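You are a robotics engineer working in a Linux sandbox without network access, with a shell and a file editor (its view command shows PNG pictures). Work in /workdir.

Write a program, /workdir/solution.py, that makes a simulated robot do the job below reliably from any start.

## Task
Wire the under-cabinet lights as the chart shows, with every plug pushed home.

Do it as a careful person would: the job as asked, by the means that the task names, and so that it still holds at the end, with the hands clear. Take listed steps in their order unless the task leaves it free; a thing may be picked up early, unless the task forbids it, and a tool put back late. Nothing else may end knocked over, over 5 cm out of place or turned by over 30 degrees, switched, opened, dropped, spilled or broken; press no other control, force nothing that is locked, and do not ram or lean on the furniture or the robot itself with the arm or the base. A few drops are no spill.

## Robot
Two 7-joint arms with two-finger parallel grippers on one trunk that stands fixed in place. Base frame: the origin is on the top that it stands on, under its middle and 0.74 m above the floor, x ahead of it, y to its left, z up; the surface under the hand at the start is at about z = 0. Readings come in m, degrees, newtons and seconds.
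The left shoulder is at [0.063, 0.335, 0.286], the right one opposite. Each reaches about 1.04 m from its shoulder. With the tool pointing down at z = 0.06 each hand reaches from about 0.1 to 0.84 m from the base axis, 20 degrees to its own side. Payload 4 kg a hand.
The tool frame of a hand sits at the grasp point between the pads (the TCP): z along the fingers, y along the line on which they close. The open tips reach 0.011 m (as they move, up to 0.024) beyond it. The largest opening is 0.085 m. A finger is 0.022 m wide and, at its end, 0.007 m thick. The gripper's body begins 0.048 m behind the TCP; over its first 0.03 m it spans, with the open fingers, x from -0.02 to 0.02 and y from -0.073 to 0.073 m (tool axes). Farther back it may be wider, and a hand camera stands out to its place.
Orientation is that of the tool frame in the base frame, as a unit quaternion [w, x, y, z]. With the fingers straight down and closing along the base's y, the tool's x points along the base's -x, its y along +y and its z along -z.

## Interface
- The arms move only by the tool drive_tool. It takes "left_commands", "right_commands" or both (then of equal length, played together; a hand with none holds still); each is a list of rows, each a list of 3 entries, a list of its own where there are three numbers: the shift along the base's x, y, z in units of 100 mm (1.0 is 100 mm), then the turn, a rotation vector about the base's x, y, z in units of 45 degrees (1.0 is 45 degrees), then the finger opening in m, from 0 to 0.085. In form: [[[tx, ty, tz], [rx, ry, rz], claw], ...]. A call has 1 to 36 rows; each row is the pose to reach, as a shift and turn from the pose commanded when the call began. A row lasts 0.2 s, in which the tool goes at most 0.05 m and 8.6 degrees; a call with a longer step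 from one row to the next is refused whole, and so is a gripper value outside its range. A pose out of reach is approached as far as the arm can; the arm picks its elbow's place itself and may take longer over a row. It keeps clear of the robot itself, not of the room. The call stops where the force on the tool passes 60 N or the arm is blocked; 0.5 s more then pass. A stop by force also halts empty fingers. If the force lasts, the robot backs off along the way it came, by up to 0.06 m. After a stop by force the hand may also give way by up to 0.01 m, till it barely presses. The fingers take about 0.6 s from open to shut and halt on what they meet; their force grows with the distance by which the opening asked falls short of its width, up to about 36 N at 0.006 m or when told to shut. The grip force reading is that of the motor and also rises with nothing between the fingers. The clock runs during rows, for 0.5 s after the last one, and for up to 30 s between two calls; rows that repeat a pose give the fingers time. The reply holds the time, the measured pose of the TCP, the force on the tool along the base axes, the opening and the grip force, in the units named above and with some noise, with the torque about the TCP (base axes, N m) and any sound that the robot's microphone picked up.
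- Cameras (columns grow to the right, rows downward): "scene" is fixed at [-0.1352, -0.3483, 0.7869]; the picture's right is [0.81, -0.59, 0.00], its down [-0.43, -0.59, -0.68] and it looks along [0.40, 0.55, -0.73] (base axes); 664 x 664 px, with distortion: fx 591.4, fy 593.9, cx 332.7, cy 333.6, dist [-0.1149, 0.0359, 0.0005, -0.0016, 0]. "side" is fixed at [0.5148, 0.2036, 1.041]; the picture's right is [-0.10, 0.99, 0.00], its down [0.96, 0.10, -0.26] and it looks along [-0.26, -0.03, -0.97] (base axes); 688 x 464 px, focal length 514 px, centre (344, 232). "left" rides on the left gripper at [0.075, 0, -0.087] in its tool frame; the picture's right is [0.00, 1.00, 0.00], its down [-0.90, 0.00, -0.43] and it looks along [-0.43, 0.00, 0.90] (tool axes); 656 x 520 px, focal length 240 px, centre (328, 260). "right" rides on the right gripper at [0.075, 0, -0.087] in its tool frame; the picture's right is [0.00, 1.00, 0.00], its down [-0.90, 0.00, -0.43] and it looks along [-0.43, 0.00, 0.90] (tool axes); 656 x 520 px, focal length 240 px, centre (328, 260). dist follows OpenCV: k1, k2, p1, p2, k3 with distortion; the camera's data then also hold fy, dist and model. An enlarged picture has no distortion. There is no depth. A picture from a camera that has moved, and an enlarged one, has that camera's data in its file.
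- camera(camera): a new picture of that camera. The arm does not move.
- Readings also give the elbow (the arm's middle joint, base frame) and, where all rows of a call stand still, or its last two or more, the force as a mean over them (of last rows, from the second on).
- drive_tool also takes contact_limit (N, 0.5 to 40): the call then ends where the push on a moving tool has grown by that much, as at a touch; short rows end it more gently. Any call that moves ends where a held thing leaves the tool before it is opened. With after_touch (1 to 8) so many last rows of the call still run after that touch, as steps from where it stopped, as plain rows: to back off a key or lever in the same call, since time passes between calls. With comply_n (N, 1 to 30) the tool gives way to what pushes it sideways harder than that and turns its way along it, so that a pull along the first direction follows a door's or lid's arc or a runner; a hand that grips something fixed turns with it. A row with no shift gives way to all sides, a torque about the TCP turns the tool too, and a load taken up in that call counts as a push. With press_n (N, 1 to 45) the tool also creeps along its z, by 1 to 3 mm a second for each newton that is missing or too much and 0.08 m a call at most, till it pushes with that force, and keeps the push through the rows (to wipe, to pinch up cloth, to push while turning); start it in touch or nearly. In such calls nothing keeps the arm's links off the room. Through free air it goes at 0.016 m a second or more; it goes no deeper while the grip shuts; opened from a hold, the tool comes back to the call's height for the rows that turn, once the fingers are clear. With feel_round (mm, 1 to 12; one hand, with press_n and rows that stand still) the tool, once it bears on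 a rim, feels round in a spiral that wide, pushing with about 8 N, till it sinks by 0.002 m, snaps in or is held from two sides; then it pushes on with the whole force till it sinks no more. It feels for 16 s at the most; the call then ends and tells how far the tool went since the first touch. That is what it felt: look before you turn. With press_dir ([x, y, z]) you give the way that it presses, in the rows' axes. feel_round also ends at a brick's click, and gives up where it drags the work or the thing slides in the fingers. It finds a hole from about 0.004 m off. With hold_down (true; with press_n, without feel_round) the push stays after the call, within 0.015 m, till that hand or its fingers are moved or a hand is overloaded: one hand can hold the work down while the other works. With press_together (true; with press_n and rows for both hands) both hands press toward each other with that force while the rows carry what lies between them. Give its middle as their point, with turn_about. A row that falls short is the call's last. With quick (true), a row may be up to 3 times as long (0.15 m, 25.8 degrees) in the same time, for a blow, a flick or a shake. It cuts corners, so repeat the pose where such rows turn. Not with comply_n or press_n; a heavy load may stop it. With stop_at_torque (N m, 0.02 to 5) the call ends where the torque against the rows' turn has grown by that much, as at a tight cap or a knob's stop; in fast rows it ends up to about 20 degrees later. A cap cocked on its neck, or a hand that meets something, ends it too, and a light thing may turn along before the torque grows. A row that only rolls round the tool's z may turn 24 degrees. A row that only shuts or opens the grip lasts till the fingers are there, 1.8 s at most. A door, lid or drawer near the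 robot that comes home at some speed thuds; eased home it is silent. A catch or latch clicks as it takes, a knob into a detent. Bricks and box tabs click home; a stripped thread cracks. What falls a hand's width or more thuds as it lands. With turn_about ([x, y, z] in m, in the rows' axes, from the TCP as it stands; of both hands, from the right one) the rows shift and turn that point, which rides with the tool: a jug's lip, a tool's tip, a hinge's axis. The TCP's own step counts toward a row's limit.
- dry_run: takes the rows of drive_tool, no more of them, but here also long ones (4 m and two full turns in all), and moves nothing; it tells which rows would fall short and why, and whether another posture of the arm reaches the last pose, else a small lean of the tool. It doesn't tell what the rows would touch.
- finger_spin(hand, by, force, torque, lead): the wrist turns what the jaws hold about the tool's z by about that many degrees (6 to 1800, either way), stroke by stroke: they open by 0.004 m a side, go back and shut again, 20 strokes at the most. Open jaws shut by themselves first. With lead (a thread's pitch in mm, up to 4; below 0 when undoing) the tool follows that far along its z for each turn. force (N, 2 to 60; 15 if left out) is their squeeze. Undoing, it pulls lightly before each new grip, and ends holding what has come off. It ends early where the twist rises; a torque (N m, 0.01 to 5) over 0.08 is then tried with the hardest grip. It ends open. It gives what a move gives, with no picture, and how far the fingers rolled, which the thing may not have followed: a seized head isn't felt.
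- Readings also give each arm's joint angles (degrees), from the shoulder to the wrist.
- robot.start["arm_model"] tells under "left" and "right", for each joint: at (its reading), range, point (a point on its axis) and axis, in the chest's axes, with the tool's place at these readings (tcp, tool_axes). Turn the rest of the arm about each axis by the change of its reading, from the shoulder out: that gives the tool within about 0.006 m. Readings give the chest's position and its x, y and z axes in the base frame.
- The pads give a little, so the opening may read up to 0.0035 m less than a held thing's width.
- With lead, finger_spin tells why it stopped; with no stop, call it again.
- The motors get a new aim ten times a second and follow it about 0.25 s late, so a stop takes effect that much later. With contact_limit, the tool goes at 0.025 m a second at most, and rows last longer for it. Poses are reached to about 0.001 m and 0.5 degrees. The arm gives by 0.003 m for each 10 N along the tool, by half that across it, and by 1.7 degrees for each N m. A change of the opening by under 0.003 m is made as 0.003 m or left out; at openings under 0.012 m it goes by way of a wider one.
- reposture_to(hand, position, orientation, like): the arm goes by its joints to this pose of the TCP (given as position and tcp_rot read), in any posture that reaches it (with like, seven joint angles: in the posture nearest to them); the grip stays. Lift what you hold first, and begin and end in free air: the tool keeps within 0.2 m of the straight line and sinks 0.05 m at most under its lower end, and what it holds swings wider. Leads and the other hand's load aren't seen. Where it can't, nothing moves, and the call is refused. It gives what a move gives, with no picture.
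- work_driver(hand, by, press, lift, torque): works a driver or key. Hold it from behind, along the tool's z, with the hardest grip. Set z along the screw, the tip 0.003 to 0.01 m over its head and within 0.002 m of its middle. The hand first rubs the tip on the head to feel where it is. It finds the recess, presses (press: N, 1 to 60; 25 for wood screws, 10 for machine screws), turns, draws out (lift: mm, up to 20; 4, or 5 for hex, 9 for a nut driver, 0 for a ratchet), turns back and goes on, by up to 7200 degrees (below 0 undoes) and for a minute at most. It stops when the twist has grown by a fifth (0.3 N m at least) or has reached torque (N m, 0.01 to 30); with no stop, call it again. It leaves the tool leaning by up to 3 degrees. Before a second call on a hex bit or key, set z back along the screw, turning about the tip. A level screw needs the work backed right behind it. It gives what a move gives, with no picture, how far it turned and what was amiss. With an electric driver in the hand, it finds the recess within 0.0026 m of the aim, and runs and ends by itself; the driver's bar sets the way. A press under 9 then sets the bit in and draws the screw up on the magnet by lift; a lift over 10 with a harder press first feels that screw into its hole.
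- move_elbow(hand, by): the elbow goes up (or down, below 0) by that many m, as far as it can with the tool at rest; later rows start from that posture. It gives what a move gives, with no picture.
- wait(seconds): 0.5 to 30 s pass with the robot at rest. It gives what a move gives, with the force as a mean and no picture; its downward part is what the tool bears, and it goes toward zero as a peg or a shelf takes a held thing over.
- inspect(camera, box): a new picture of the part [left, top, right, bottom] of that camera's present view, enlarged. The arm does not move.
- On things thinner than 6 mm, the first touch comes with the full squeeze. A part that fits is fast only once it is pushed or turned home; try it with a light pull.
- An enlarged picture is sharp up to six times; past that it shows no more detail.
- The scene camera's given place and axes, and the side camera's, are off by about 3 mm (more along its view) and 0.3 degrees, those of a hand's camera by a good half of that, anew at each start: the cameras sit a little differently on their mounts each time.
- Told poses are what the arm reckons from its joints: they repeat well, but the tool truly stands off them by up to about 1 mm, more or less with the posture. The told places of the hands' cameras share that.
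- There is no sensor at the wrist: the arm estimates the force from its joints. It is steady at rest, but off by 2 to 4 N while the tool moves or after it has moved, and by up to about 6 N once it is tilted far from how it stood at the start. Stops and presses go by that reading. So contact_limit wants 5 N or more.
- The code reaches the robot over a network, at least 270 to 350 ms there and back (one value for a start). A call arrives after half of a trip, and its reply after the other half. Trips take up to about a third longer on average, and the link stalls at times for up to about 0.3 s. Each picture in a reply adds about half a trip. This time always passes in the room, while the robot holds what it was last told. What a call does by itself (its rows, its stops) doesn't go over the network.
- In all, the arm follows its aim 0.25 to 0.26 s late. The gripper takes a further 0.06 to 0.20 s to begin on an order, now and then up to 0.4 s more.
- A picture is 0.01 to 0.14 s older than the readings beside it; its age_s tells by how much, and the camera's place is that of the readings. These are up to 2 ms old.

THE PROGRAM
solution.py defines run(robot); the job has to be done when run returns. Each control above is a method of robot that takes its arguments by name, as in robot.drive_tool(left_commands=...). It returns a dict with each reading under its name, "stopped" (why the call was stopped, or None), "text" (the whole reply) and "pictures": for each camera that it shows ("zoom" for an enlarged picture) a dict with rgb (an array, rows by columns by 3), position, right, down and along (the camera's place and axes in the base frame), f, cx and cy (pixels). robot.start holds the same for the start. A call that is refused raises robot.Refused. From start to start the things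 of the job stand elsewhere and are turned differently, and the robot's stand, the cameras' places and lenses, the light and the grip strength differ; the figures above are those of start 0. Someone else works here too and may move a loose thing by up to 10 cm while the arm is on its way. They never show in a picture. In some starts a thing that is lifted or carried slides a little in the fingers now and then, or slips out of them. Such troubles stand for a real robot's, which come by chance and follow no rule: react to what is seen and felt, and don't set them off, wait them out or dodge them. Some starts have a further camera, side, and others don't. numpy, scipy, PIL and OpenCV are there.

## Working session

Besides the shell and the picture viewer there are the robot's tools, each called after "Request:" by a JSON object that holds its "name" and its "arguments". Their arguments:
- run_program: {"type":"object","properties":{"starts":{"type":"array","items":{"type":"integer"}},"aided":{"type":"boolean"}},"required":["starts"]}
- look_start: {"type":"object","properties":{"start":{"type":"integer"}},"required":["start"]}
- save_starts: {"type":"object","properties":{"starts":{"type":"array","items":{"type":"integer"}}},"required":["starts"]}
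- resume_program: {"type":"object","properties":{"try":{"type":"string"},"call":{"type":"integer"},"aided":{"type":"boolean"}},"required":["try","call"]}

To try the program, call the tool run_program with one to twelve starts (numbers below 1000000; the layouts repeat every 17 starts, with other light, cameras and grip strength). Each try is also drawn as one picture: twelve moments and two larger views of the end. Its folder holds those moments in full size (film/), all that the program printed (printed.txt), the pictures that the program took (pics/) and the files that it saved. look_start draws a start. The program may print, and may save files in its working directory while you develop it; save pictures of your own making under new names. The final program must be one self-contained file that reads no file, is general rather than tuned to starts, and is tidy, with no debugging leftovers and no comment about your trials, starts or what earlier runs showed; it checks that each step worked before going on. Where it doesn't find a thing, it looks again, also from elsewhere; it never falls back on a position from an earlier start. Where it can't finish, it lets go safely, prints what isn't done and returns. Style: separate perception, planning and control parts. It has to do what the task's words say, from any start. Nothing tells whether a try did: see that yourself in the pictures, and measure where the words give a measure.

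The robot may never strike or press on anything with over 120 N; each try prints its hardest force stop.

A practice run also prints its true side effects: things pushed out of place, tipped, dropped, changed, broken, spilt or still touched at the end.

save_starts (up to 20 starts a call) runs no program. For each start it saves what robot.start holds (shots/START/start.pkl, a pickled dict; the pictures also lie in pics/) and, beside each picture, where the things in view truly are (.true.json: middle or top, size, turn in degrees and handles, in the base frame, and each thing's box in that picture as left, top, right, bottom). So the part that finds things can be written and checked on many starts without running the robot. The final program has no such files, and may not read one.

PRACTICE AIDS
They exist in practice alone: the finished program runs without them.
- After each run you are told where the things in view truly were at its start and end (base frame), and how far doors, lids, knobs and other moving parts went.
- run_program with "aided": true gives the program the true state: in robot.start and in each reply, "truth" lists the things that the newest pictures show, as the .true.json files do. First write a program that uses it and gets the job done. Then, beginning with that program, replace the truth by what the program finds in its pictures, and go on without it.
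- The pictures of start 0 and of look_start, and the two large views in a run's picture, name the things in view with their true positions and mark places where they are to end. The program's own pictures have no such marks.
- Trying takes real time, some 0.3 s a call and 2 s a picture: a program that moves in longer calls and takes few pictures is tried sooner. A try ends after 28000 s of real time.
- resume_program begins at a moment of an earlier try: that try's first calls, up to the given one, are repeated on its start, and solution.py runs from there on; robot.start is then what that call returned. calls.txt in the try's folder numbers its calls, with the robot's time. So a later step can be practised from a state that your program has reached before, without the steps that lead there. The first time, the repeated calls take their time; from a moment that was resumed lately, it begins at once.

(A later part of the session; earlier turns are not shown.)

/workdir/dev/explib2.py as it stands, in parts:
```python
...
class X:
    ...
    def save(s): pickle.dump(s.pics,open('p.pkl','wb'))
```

View /workdir/runs/033_start9180/film.png

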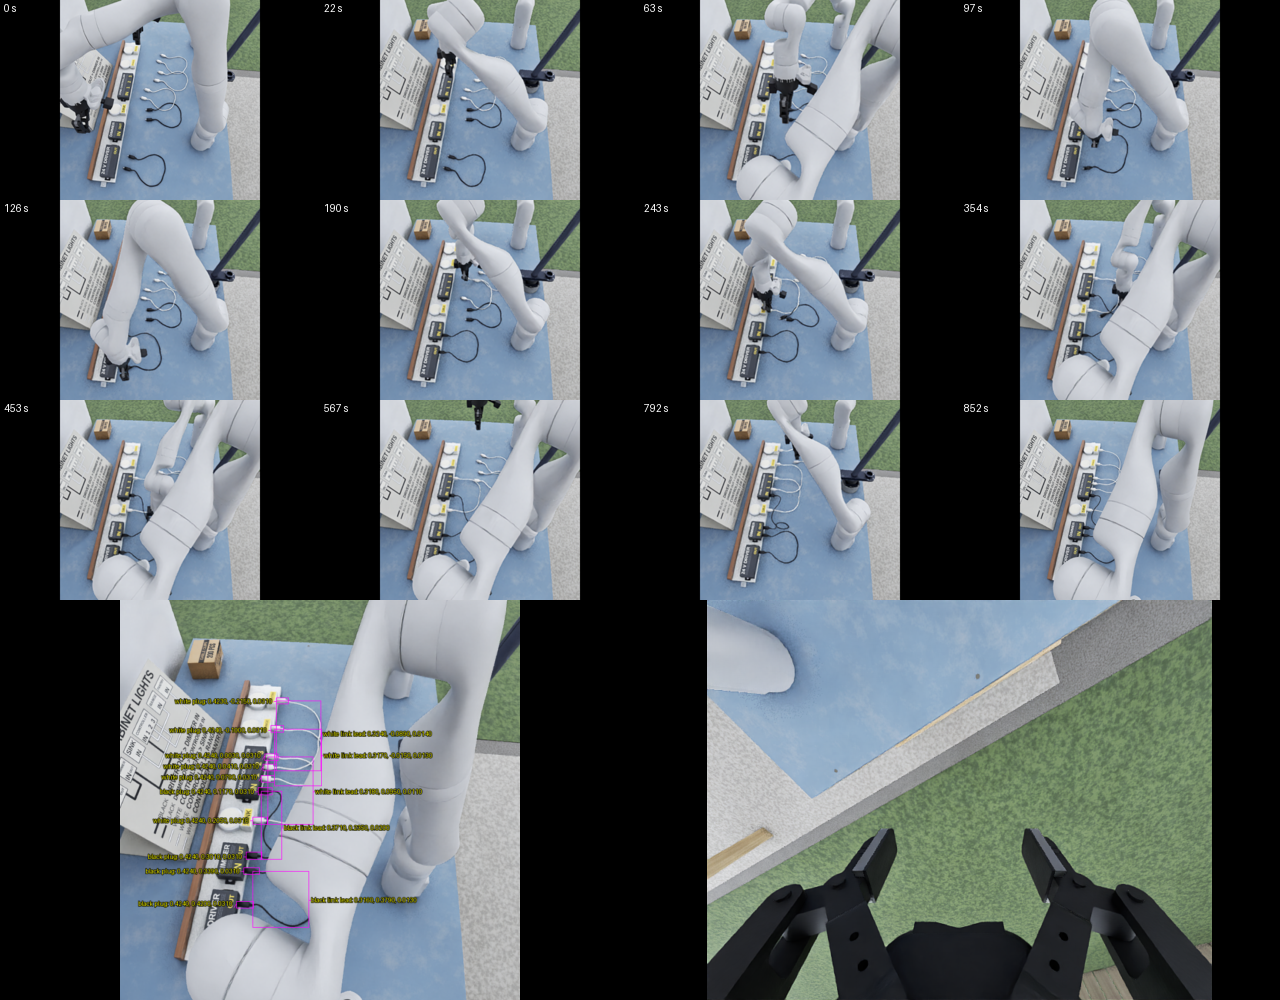

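Request:
{"name": "run_program", "arguments": {"starts": [9189,9190,9191,9192,9193,9194,9195,9196], "aided": false}}

```text
start 9189: the program ran to its end; ended at 584 s after 266 calls; force stops 0; side effects: none; picture: runs/034_start9189/film.png
truly, at the start (base frame, m): black link lead middle [0.305, -0.205, 0.002]; black plug middle [0.258, -0.104, 0.006], turned 10.0 degrees; black plug middle [0.314, -0.094, 0.006], turned 10.0 degrees; black link lead middle [0.356, -0.082, 0.002]; black plug middle [0.381, 0.027, 0.006], turned -28.0 degrees; black plug middle [0.43, 0.001, 0.006], turned -28.0 degrees; white link lead middle [0.575, -0.07, 0.002]; white plug middle [0.523, 0.029, 0.006], turned 13.0 degrees; white plug middle [0.578, 0.041, 0.006], turned 12.0 degrees; white link lead middle [0.647, -0.097, 0.004]; white plug middle [0.66, 0.014, 0.006], turned -21.0 degrees; white plug middle [0.712, -0.006, 0.006], turned -21.0 degrees; white link lead middle [0.963, -0.094, 0.002]; white plug middle [0.919, 0.009, 0.006], turned 8.0 degrees; white plug middle [0.974, 0.017, 0.006], turned 8.0 degrees; wiring chart middle [0.562, 0.33, 0.133], turned -1.0 degrees
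truly, at the end (base frame, m): black link lead middle [0.311, -0.035, 0.012]; black plug middle [0.28, 0.074, 0.031], turned 0.0 degrees; black plug middle [0.361, 0.074, 0.031], turned 0.0 degrees; black link lead middle [0.481, -0.035, 0.013]; black plug middle [0.399, 0.074, 0.031], turned 0.0 degrees; black plug middle [0.583, 0.073, 0.031], turned -1.0 degrees; white link lead middle [0.598, -0.031, 0.013]; white plug middle [0.495, 0.074, 0.031], turned 1.0 degrees; white plug middle [0.697, 0.074, 0.031], turned -1.0 degrees; white link lead middle [0.706, -0.033, 0.013]; white plug middle [0.621, 0.073, 0.031], turned 1.0 degrees; white plug middle [0.8, 0.073, 0.031], turned -1.0 degrees; white link lead middle [0.792, -0.026, 0.019]; white plug middle [0.659, 0.073, 0.031], turned -1.0 degrees; white plug middle [0.915, 0.074, 0.031], turned -1.0 degrees; wiring chart middle [0.562, 0.33, 0.133], turned -1.0 degrees

start 9190: the program ran to its end; ended at 628 s after 280 calls; force stops 0; side effects: none; picture: runs/034_start9190/film.png
truly, at the start (base frame, m): black link lead middle [0.35, -0.152, 0.002]; black plug middle [0.283, -0.063, 0.006], turned 23.0 degrees; black plug middle [0.334, -0.041, 0.006], turned 23.0 degrees; black link lead middle [0.533, -0.125, 0.003]; black plug middle [0.443, -0.057, 0.006], turned 44.0 degrees; black plug middle [0.488, -0.023, 0.006], turned 34.0 degrees; white link lead middle [0.533, -0.114, 0.004]; white plug middle [0.552, -0.004, 0.006], turned -28.0 degrees; white plug middle [0.604, -0.027, 0.006], turned -25.0 degrees; white link lead middle [0.656, -0.189, 0.002]; white plug middle [0.635, -0.079, 0.006], turned -3.0 degrees; white plug middle [0.691, -0.083, 0.006], turned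 -3.0 degrees; white link lead middle [0.836, -0.198, 0.002]; white plug middle [0.864, -0.09, 0.006], turned -30.0 degrees; white plug middle [0.913, -0.117, 0.006], turned -30.0 degrees; wiring chart middle [0.572, 0.329, 0.133], turned -1.0 degrees
truly, at the end (base frame, m): black link lead middle [0.324, -0.034, 0.013]; black plug middle [0.28, 0.074, 0.031], turned 0.0 degrees; black plug middle [0.361, 0.074, 0.031], turned 0.0 degrees; black link lead middle [0.489, -0.032, 0.012]; black plug middle [0.399, 0.074, 0.031], turned 1.0 degrees; black plug middle [0.583, 0.073, 0.031], turned -1.0 degrees; white link lead middle [0.598, -0.031, 0.013]; white plug middle [0.495, 0.074, 0.031], turned 1.0 degrees; white plug middle [0.697, 0.074, 0.031], turned 0.0 degrees; white link lead middle [0.718, -0.032, 0.014]; white plug middle [0.621, 0.073, 0.031], turned 0.0 degrees; white plug middle [0.8, 0.073, 0.031], turned -1.0 degrees; white link lead middle [0.782, -0.026, 0.017]; white plug middle [0.659, 0.074, 0.031], turned 0.0 degrees; white plug middle [0.915, 0.074, 0.031], turned 0.0 degrees; wiring chart middle [0.572, 0.329, 0.133], turned -1.0 degrees

start 9191: the program ran to its end; ended at 600 s after 268 calls; force stops 0; side effects: none; picture: runs/034_start9191/film.png
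truly, at the start (base frame, m): black link lead middle [0.279, -0.168, 0.002]; black plug middle [0.266, -0.057, 0.006], turned -8.0 degrees; black plug middle [0.322, -0.065, 0.006], turned -8.0 degrees; black link lead middle [0.412, -0.117, 0.002]; black plug middle [0.417, -0.006, 0.006], turned -17.0 degrees; black plug middle [0.47, -0.023, 0.006], turned -17.0 degrees; white link lead middle [0.604, -0.082, 0.003]; white plug middle [0.607, 0.021, 0.006], turned -4.0 degrees; white plug middle [0.663, 0.017, 0.006], turned -4.0 degrees; white link lead middle [0.659, -0.15, 0.003]; white plug middle [0.682, -0.041, 0.006], turned -26.0 degrees; white plug middle [0.732, -0.066, 0.006], turned -26.0 degrees; white link lead middle [0.929, -0.214, 0.002]; white plug middle [0.884, -0.112, 0.006], turned 9.0 degrees; white plug middle [0.94, -0.103, 0.006], turned 9.0 degrees; wiring chart middle [0.558, 0.321, 0.133], turned 1.0 degrees
truly, at the end (base frame, m): black link lead middle [0.324, -0.034, 0.014]; black plug middle [0.28, 0.074, 0.031], turned 0.0 degrees; black plug middle [0.361, 0.073, 0.031], turned 0.0 degrees; black link lead middle [0.491, -0.033, 0.012]; black plug middle [0.399, 0.074, 0.031], turned 1.0 degrees; black plug middle [0.583, 0.074, 0.031], turned -1.0 degrees; white link lead middle [0.582, -0.029, 0.015]; white plug middle [0.495, 0.073, 0.031], turned 0.0 degrees; white plug middle [0.697, 0.074, 0.031], turned -1.0 degrees; white link lead middle [0.718, -0.031, 0.013]; white plug middle [0.621, 0.073, 0.031], turned 2.0 degrees; white plug middle [0.8, 0.073, 0.031], turned -1.0 degrees; white link lead middle [0.784, -0.028, 0.016]; white plug middle [0.659, 0.073, 0.031], turned -1.0 degrees; white plug middle [0.915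, 0.074, 0.031], turned -1.0 degrees; wiring chart middle [0.558, 0.321, 0.133], turned 1.0 degrees

start 9192: the program ran to its end; ended at 542 s after 249 calls; force stops 0; side effects: none; picture: runs/034_start9192/film.png
truly, at the start (base frame, m): black link lead middle [0.24, 0.356, 0.002]; black plug middle [0.351, 0.343, 0.006], turned -111.0 degrees; black plug middle [0.331, 0.291, 0.006], turned -111.0 degrees; black link lead middle [0.262, 0.177, 0.002]; black plug middle [0.368, 0.141, 0.006], turned -123.0 degrees; black plug middle [0.337, 0.094, 0.006], turned -123.0 degrees; white link lead middle [0.287, -0.009, 0.002]; white plug middle [0.392, -0.001, 0.006], turned -89.0 degrees; white plug middle [0.393, -0.057, 0.006], turned -89.0 degrees; white link lead middle [0.238, -0.129, 0.003]; white plug middle [0.335, -0.075, 0.006], turned -75.0 degrees; white plug middle [0.35, -0.129, 0.006], turned -74.0 degrees; white link lead middle [0.197, -0.243, 0.003]; white plug middle [0.303, -0.276, 0.006], turned -120.0 degrees; white plug middle [0.274, -0.324, 0.006], turned -123.0 degrees; wiring chart middle [0.668, -0.02, 0.133], turned -88.0 degrees
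truly, at the end (base frame, m): black link lead middle [0.316, 0.28, 0.014]; black plug middle [0.424, 0.32, 0.031], turned -89.0 degrees; black plug middle [0.424, 0.239, 0.031], turned -90.0 degrees; black link lead middle [0.317, 0.106, 0.013]; black plug middle [0.424, 0.201, 0.031], turned -89.0 degrees; black plug middle [0.424, 0.017, 0.031], turned -91.0 degrees; white link lead middle [0.328, 0.028, 0.011]; white plug middle [0.423, 0.105, 0.031], turned -90.0 degrees; white plug middle [0.424, -0.097, 0.031], turned -91.0 degrees; white link lead middle [0.338, -0.078, 0.017]; white plug middle [0.424, -0.021, 0.031], turned -90.0 degrees; white plug middle [0.424, -0.2, 0.031], turned -92.0 degrees; white link lead middle [0.328, -0.194, 0.016]; white plug middle [0.424, -0.059, 0.031], turned -90.0 degrees; white plug middle [0.423, -0.315, 0.031], turned -91.0 degrees

start 9193: the program ran to its end; ended at 509 s after 224 calls; force stops 0; side effects: none; picture: runs/034_start9193/film.png
truly, at the start (base frame, m): black link lead middle [0.283, 0.35, 0.002]; black plug middle [0.352, 0.437, 0.006], turned -53.0 degrees; black plug middle [0.386, 0.392, 0.006], turned -53.0 degrees; black link lead middle [0.279, 0.3, 0.004]; black plug middle [0.381, 0.255, 0.006], turned -130.0 degrees; black plug middle [0.346, 0.21, 0.006], turned -126.0 degrees; white link lead middle [0.22, 0.023, 0.002]; white plug middle [0.331, 0.034, 0.006], turned -99.0 degrees; white plug middle [0.323, -0.021, 0.006], turned -99.0 degrees; white link lead middle [0.24, -0.125, 0.002]; white plug middle [0.338, -0.072, 0.006], turned -76.0 degrees; white plug middle [0.351, -0.127, 0.006], turned -76.0 degrees; white link lead middle [0.213, -0.291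, 0.002]; white plug middle [0.322, -0.268, 0.006], turned -93.0 degrees; white plug middle [0.32, -0.324, 0.006], turned -93.0 degrees; wiring chart middle [0.677, 0.027, 0.133], turned -87.0 degrees
truly, at the end (base frame, m): black link lead middle [0.316, 0.325, 0.012]; black plug middle [0.424, 0.37, 0.032], turned -90.0 degrees; black plug middle [0.424, 0.289, 0.031], turned -90.0 degrees; black link lead middle [0.317, 0.156, 0.014]; black plug middle [0.423, 0.251, 0.032], turned -89.0 degrees; black plug middle [0.424, 0.067, 0.031], turned -90.0 degrees; white link lead middle [0.319, 0.056, 0.011]; white plug middle [0.424, 0.155, 0.031], turned -89.0 degrees; white plug middle [0.424, -0.047, 0.031], turned -91.0 degrees; white link lead middle [0.317, -0.058, 0.013]; white plug middle [0.423, 0.029, 0.031], turned -90.0 degrees; white plug middle [0.424, -0.15, 0.031], turned -90.0 degrees; white link lead middle [0.324, -0.139, 0.014]; white plug middle [0.424, -0.009, 0.031], turned -90.0 degrees; white plug middle [0.423, -0.265, 0.031], turned -91.0 degrees

start 9194: the program ran to its end; ended at 517 s after 231 calls; force stops 0; side effects: none; picture: runs/034_start9194/film.png
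truly, at the start (base frame, m): black link lead middle [0.255, 0.429, 0.002]; black plug middle [0.366, 0.436, 0.006], turned -101.0 degrees; black plug middle [0.355, 0.381, 0.006], turned -101.0 degrees; black link lead middle [0.274, 0.242, 0.002]; black plug middle [0.365, 0.306, 0.006], turned -70.0 degrees; black plug middle [0.384, 0.254, 0.006], turned -70.0 degrees; white link lead middle [0.219, 0.09, 0.002]; white plug middle [0.328, 0.111, 0.006], turned -94.0 degrees; white plug middle [0.324, 0.055, 0.006], turned -94.0 degrees; white link lead middle [0.274, -0.141, 0.004]; white plug middle [0.356, -0.07, 0.006], turned -57.0 degrees; white plug middle [0.387, -0.117, 0.006], turned -57.0 degrees; white link lead middle [0.236, -0.183, 0.002]; white plug middle [0.348, -0.181, 0.006], turned -104.0 degrees; white plug middle [0.335, -0.235, 0.006], turned -104.0 degrees; wiring chart middle [0.667, 0.134, 0.133], turned -92.0 degrees
truly, at the end (base frame, m): black link lead middle [0.315, 0.38, 0.014]; black plug middle [0.424, 0.42, 0.031], turned -90.0 degrees; black plug middle [0.423, 0.339, 0.031], turned -91.0 degrees; black link lead middle [0.317, 0.206, 0.014]; black plug middle [0.424, 0.301, 0.031], turned -90.0 degrees; black plug middle [0.423, 0.117, 0.031], turned -90.0 degrees; white link lead middle [0.319, 0.101, 0.012]; white plug middle [0.423, 0.205, 0.031], turned -89.0 degrees; white plug middle [0.424, 0.003, 0.031], turned -91.0 degrees; white link lead middle [0.353, -0.036, 0.02]; white plug middle [0.423, -0.1, 0.031], turned -90.0 degrees; white plug middle [0.424, 0.079, 0.031], turned -89.0 degrees; white link lead middle [0.324, -0.081, 0.013]; white plug middle [0.424, 0.041, 0.031], turned -90.0 degrees; white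 plug middle [0.424, -0.215, 0.031], turned -90.0 degrees

start 9195: the program ran to its end; ended at 523 s after 230 calls; force stops 0; side effects: none; picture: runs/034_start9195/film.png
truly, at the start (base frame, m): black link lead middle [0.273, 0.359, 0.002]; black plug middle [0.383, 0.344, 0.006], turned -113.0 degrees; black plug middle [0.362, 0.292, 0.006], turned -113.0 degrees; black link lead middle [0.261, 0.184, 0.003]; black plug middle [0.357, 0.24, 0.006], turned -74.0 degrees; black plug middle [0.373, 0.186, 0.006], turned -74.0 degrees; white link lead middle [0.227, 0.072, 0.004]; white plug middle [0.337, 0.089, 0.006], turned -97.0 degrees; white plug middle [0.332, 0.032, 0.006], turned -97.0 degrees; white link lead middle [0.255, -0.051, 0.002]; white plug middle [0.363, -0.08, 0.006], turned -121.0 degrees; white plug middle [0.334, -0.128, 0.006], turned -121.0 degrees; white link lead middle [0.24, -0.349, 0.002]; white plug middle [0.332, -0.286, 0.006], turned -70.0 degrees; white plug middle [0.351, -0.339, 0.006], turned -70.0 degrees; wiring chart middle [0.661, 0.097, 0.133], turned -91.0 degrees
truly, at the end (base frame, m): black link lead middle [0.316, 0.333, 0.012]; black plug middle [0.424, 0.37, 0.031], turned -90.0 degrees; black plug middle [0.423, 0.289, 0.032], turned -89.0 degrees; black link lead middle [0.318, 0.158, 0.012]; black plug middle [0.423, 0.251, 0.031], turned -89.0 degrees; black plug middle [0.423, 0.067, 0.031], turned -90.0 degrees; white link lead middle [0.332, 0.029, 0.015]; white plug middle [0.423, 0.155, 0.031], turned -89.0 degrees; white plug middle [0.424, -0.047, 0.031], turned -90.0 degrees; white link lead middle [0.316, -0.061, 0.014]; white plug middle [0.423, 0.029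, 0.031], turned -90.0 degrees; white plug middle [0.424, -0.15, 0.031], turned -91.0 degrees; white link lead middle [0.324, -0.138, 0.016]; white plug middle [0.424, -0.009, 0.031], turned -90.0 degrees; white plug middle [0.424, -0.265, 0.031], turned -91.0 degrees

start 9196: the program ran to its end; ended at 515 s after 229 calls; force stops 0; side effects: none; picture: runs/034_start9196/film.png
truly, at the start (base frame, m): black link lead middle [0.22, 0.371, 0.002]; black plug middle [0.33, 0.349, 0.006], turned -116.0 degrees; black plug middle [0.306, 0.299, 0.006], turned -116.0 degrees; black link lead middle [0.205, 0.095, 0.002]; black plug middle [0.298, 0.156, 0.006], turned -72.0 degrees; black plug middle [0.316, 0.103, 0.006], turned -72.0 degrees; white link lead middle [0.185, -0.066, 0.002]; white plug middle [0.294, -0.043, 0.006], turned -93.0 degrees; white plug middle [0.292, -0.099, 0.006], turned -93.0 degrees; white link lead middle [0.221, -0.215, 0.002]; white plug middle [0.332, -0.22, 0.006], turned -107.0 degrees; white plug middle [0.316, -0.274, 0.006], turned -107.0 degrees; white link lead middle [0.227, -0.443, 0.002]; white plug middle [0.327, -0.392, 0.006], turned -77.0 degrees; white plug middle [0.339, -0.447, 0.006], turned -77.0 degrees; wiring chart middle [0.634, -0.02, 0.133], turned -91.0 degrees
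truly, at the end (base frame, m): black link lead middle [0.265, 0.23, 0.014]; black plug middle [0.373, 0.27, 0.031], turned -89.0 degrees; black plug middle [0.374, 0.189, 0.031], turned -90.0 degrees; black link lead middle [0.267, 0.056, 0.013]; black plug middle [0.374, 0.151, 0.031], turned -90.0 degrees; black plug middle [0.373, -0.033, 0.031], turned -90.0 degrees; white link lead middle [0.269, -0.045, 0.012]; white plug middle [0.374, 0.055, 0.031], turned -89.0 degrees; white plug middle [0.374, -0.147, 0.031], turned -91.0 degrees; white link lead middle [0.267, -0.159, 0.013]; white plug middle [0.374, -0.071, 0.031], turned -90.0 degrees; white plug middle [0.374, -0.25, 0.031], turned -90.0 degrees; white link lead middle [0.274, -0.234, 0.013]; white plug middle [0.374, -0.109, 0.031], turned -90.0 degrees; white plug middle [0.374, -0.365, 0.031], turned -90.0 degrees
```

```bash
cd /workdir && cat runs/034_*/printed.txt | wc -c; cmp solution.py dev/final_candidate_2.py && echo same; python3 - <<'E'
import glob
from PIL import Image
rows=[]
for d in ("runs/034_start9191","runs/033_start9180"):
    z=sorted(glob.glob(d+"/pics/*zoom*.png"))[-5:]
    print(z)
    rows.append([Image.open(p).convert("RGB").resize((380,301)) for p in z])
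im=Image.new("RGB",(380*5,301*2))
for r,row in enumerate(rows):
    for c,p in enumerate(row): im.paste(p,(380*c,301*r))
im.save("/workdir/dev/final_zooms.png")
E
```

```text
0
same
['runs/034_start9191/pics/291_zoom.png', 'runs/034_start9191/pics/303_zoom.png', 'runs/034_start9191/pics/305_zoom.png', 'runs/034_start9191/pics/308_zoom.png', 'runs/034_start9191/pics/310_zoom.png']
['runs/033_start9180/pics/393_zoom.png', 'runs/033_start9180/pics/403_zoom.png', 'runs/033_start9180/pics/405_zoom.png', 'runs/033_start9180/pics/408_zoom.png', 'runs/033_start9180/pics/412_zoom.png']
```

View /workdir/dev/final_zooms.png

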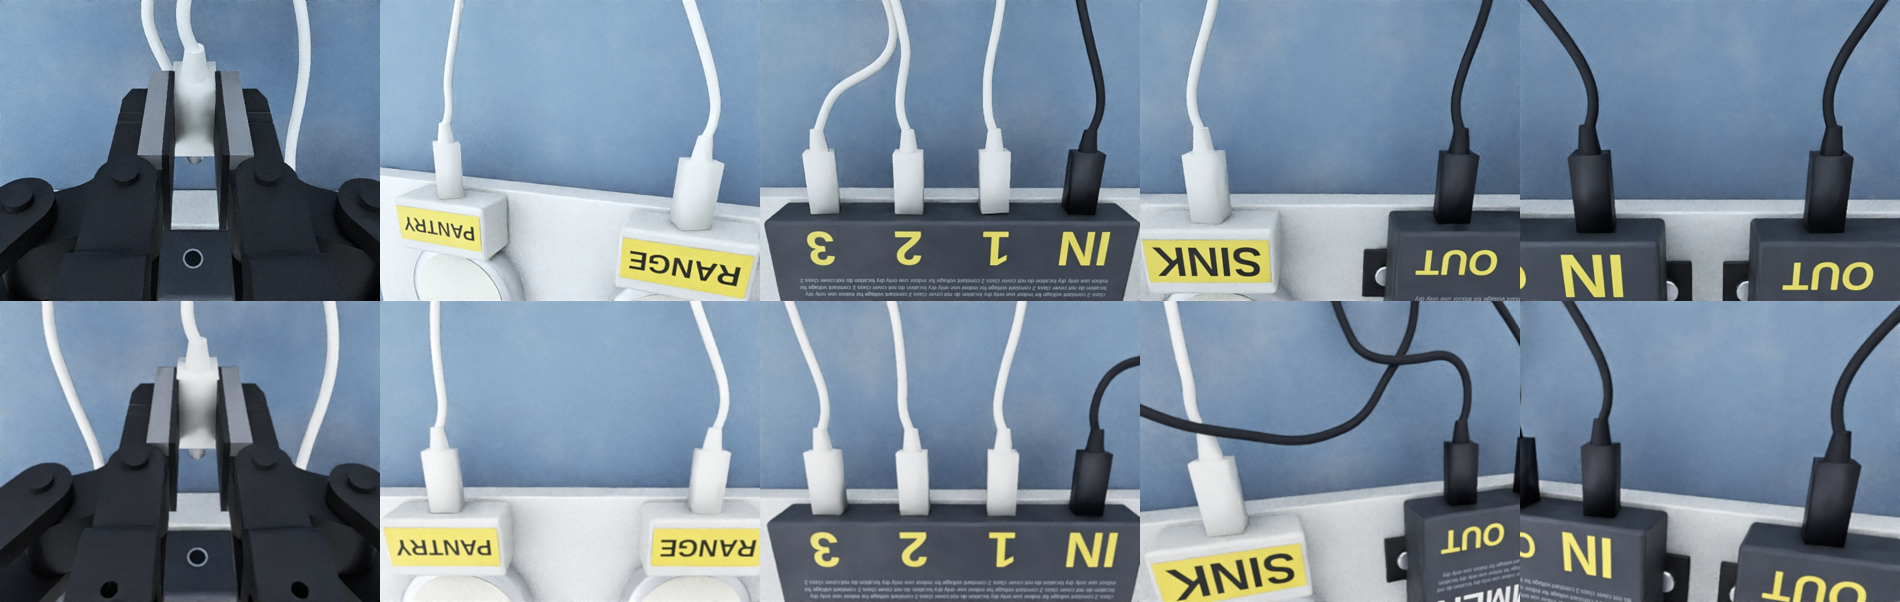

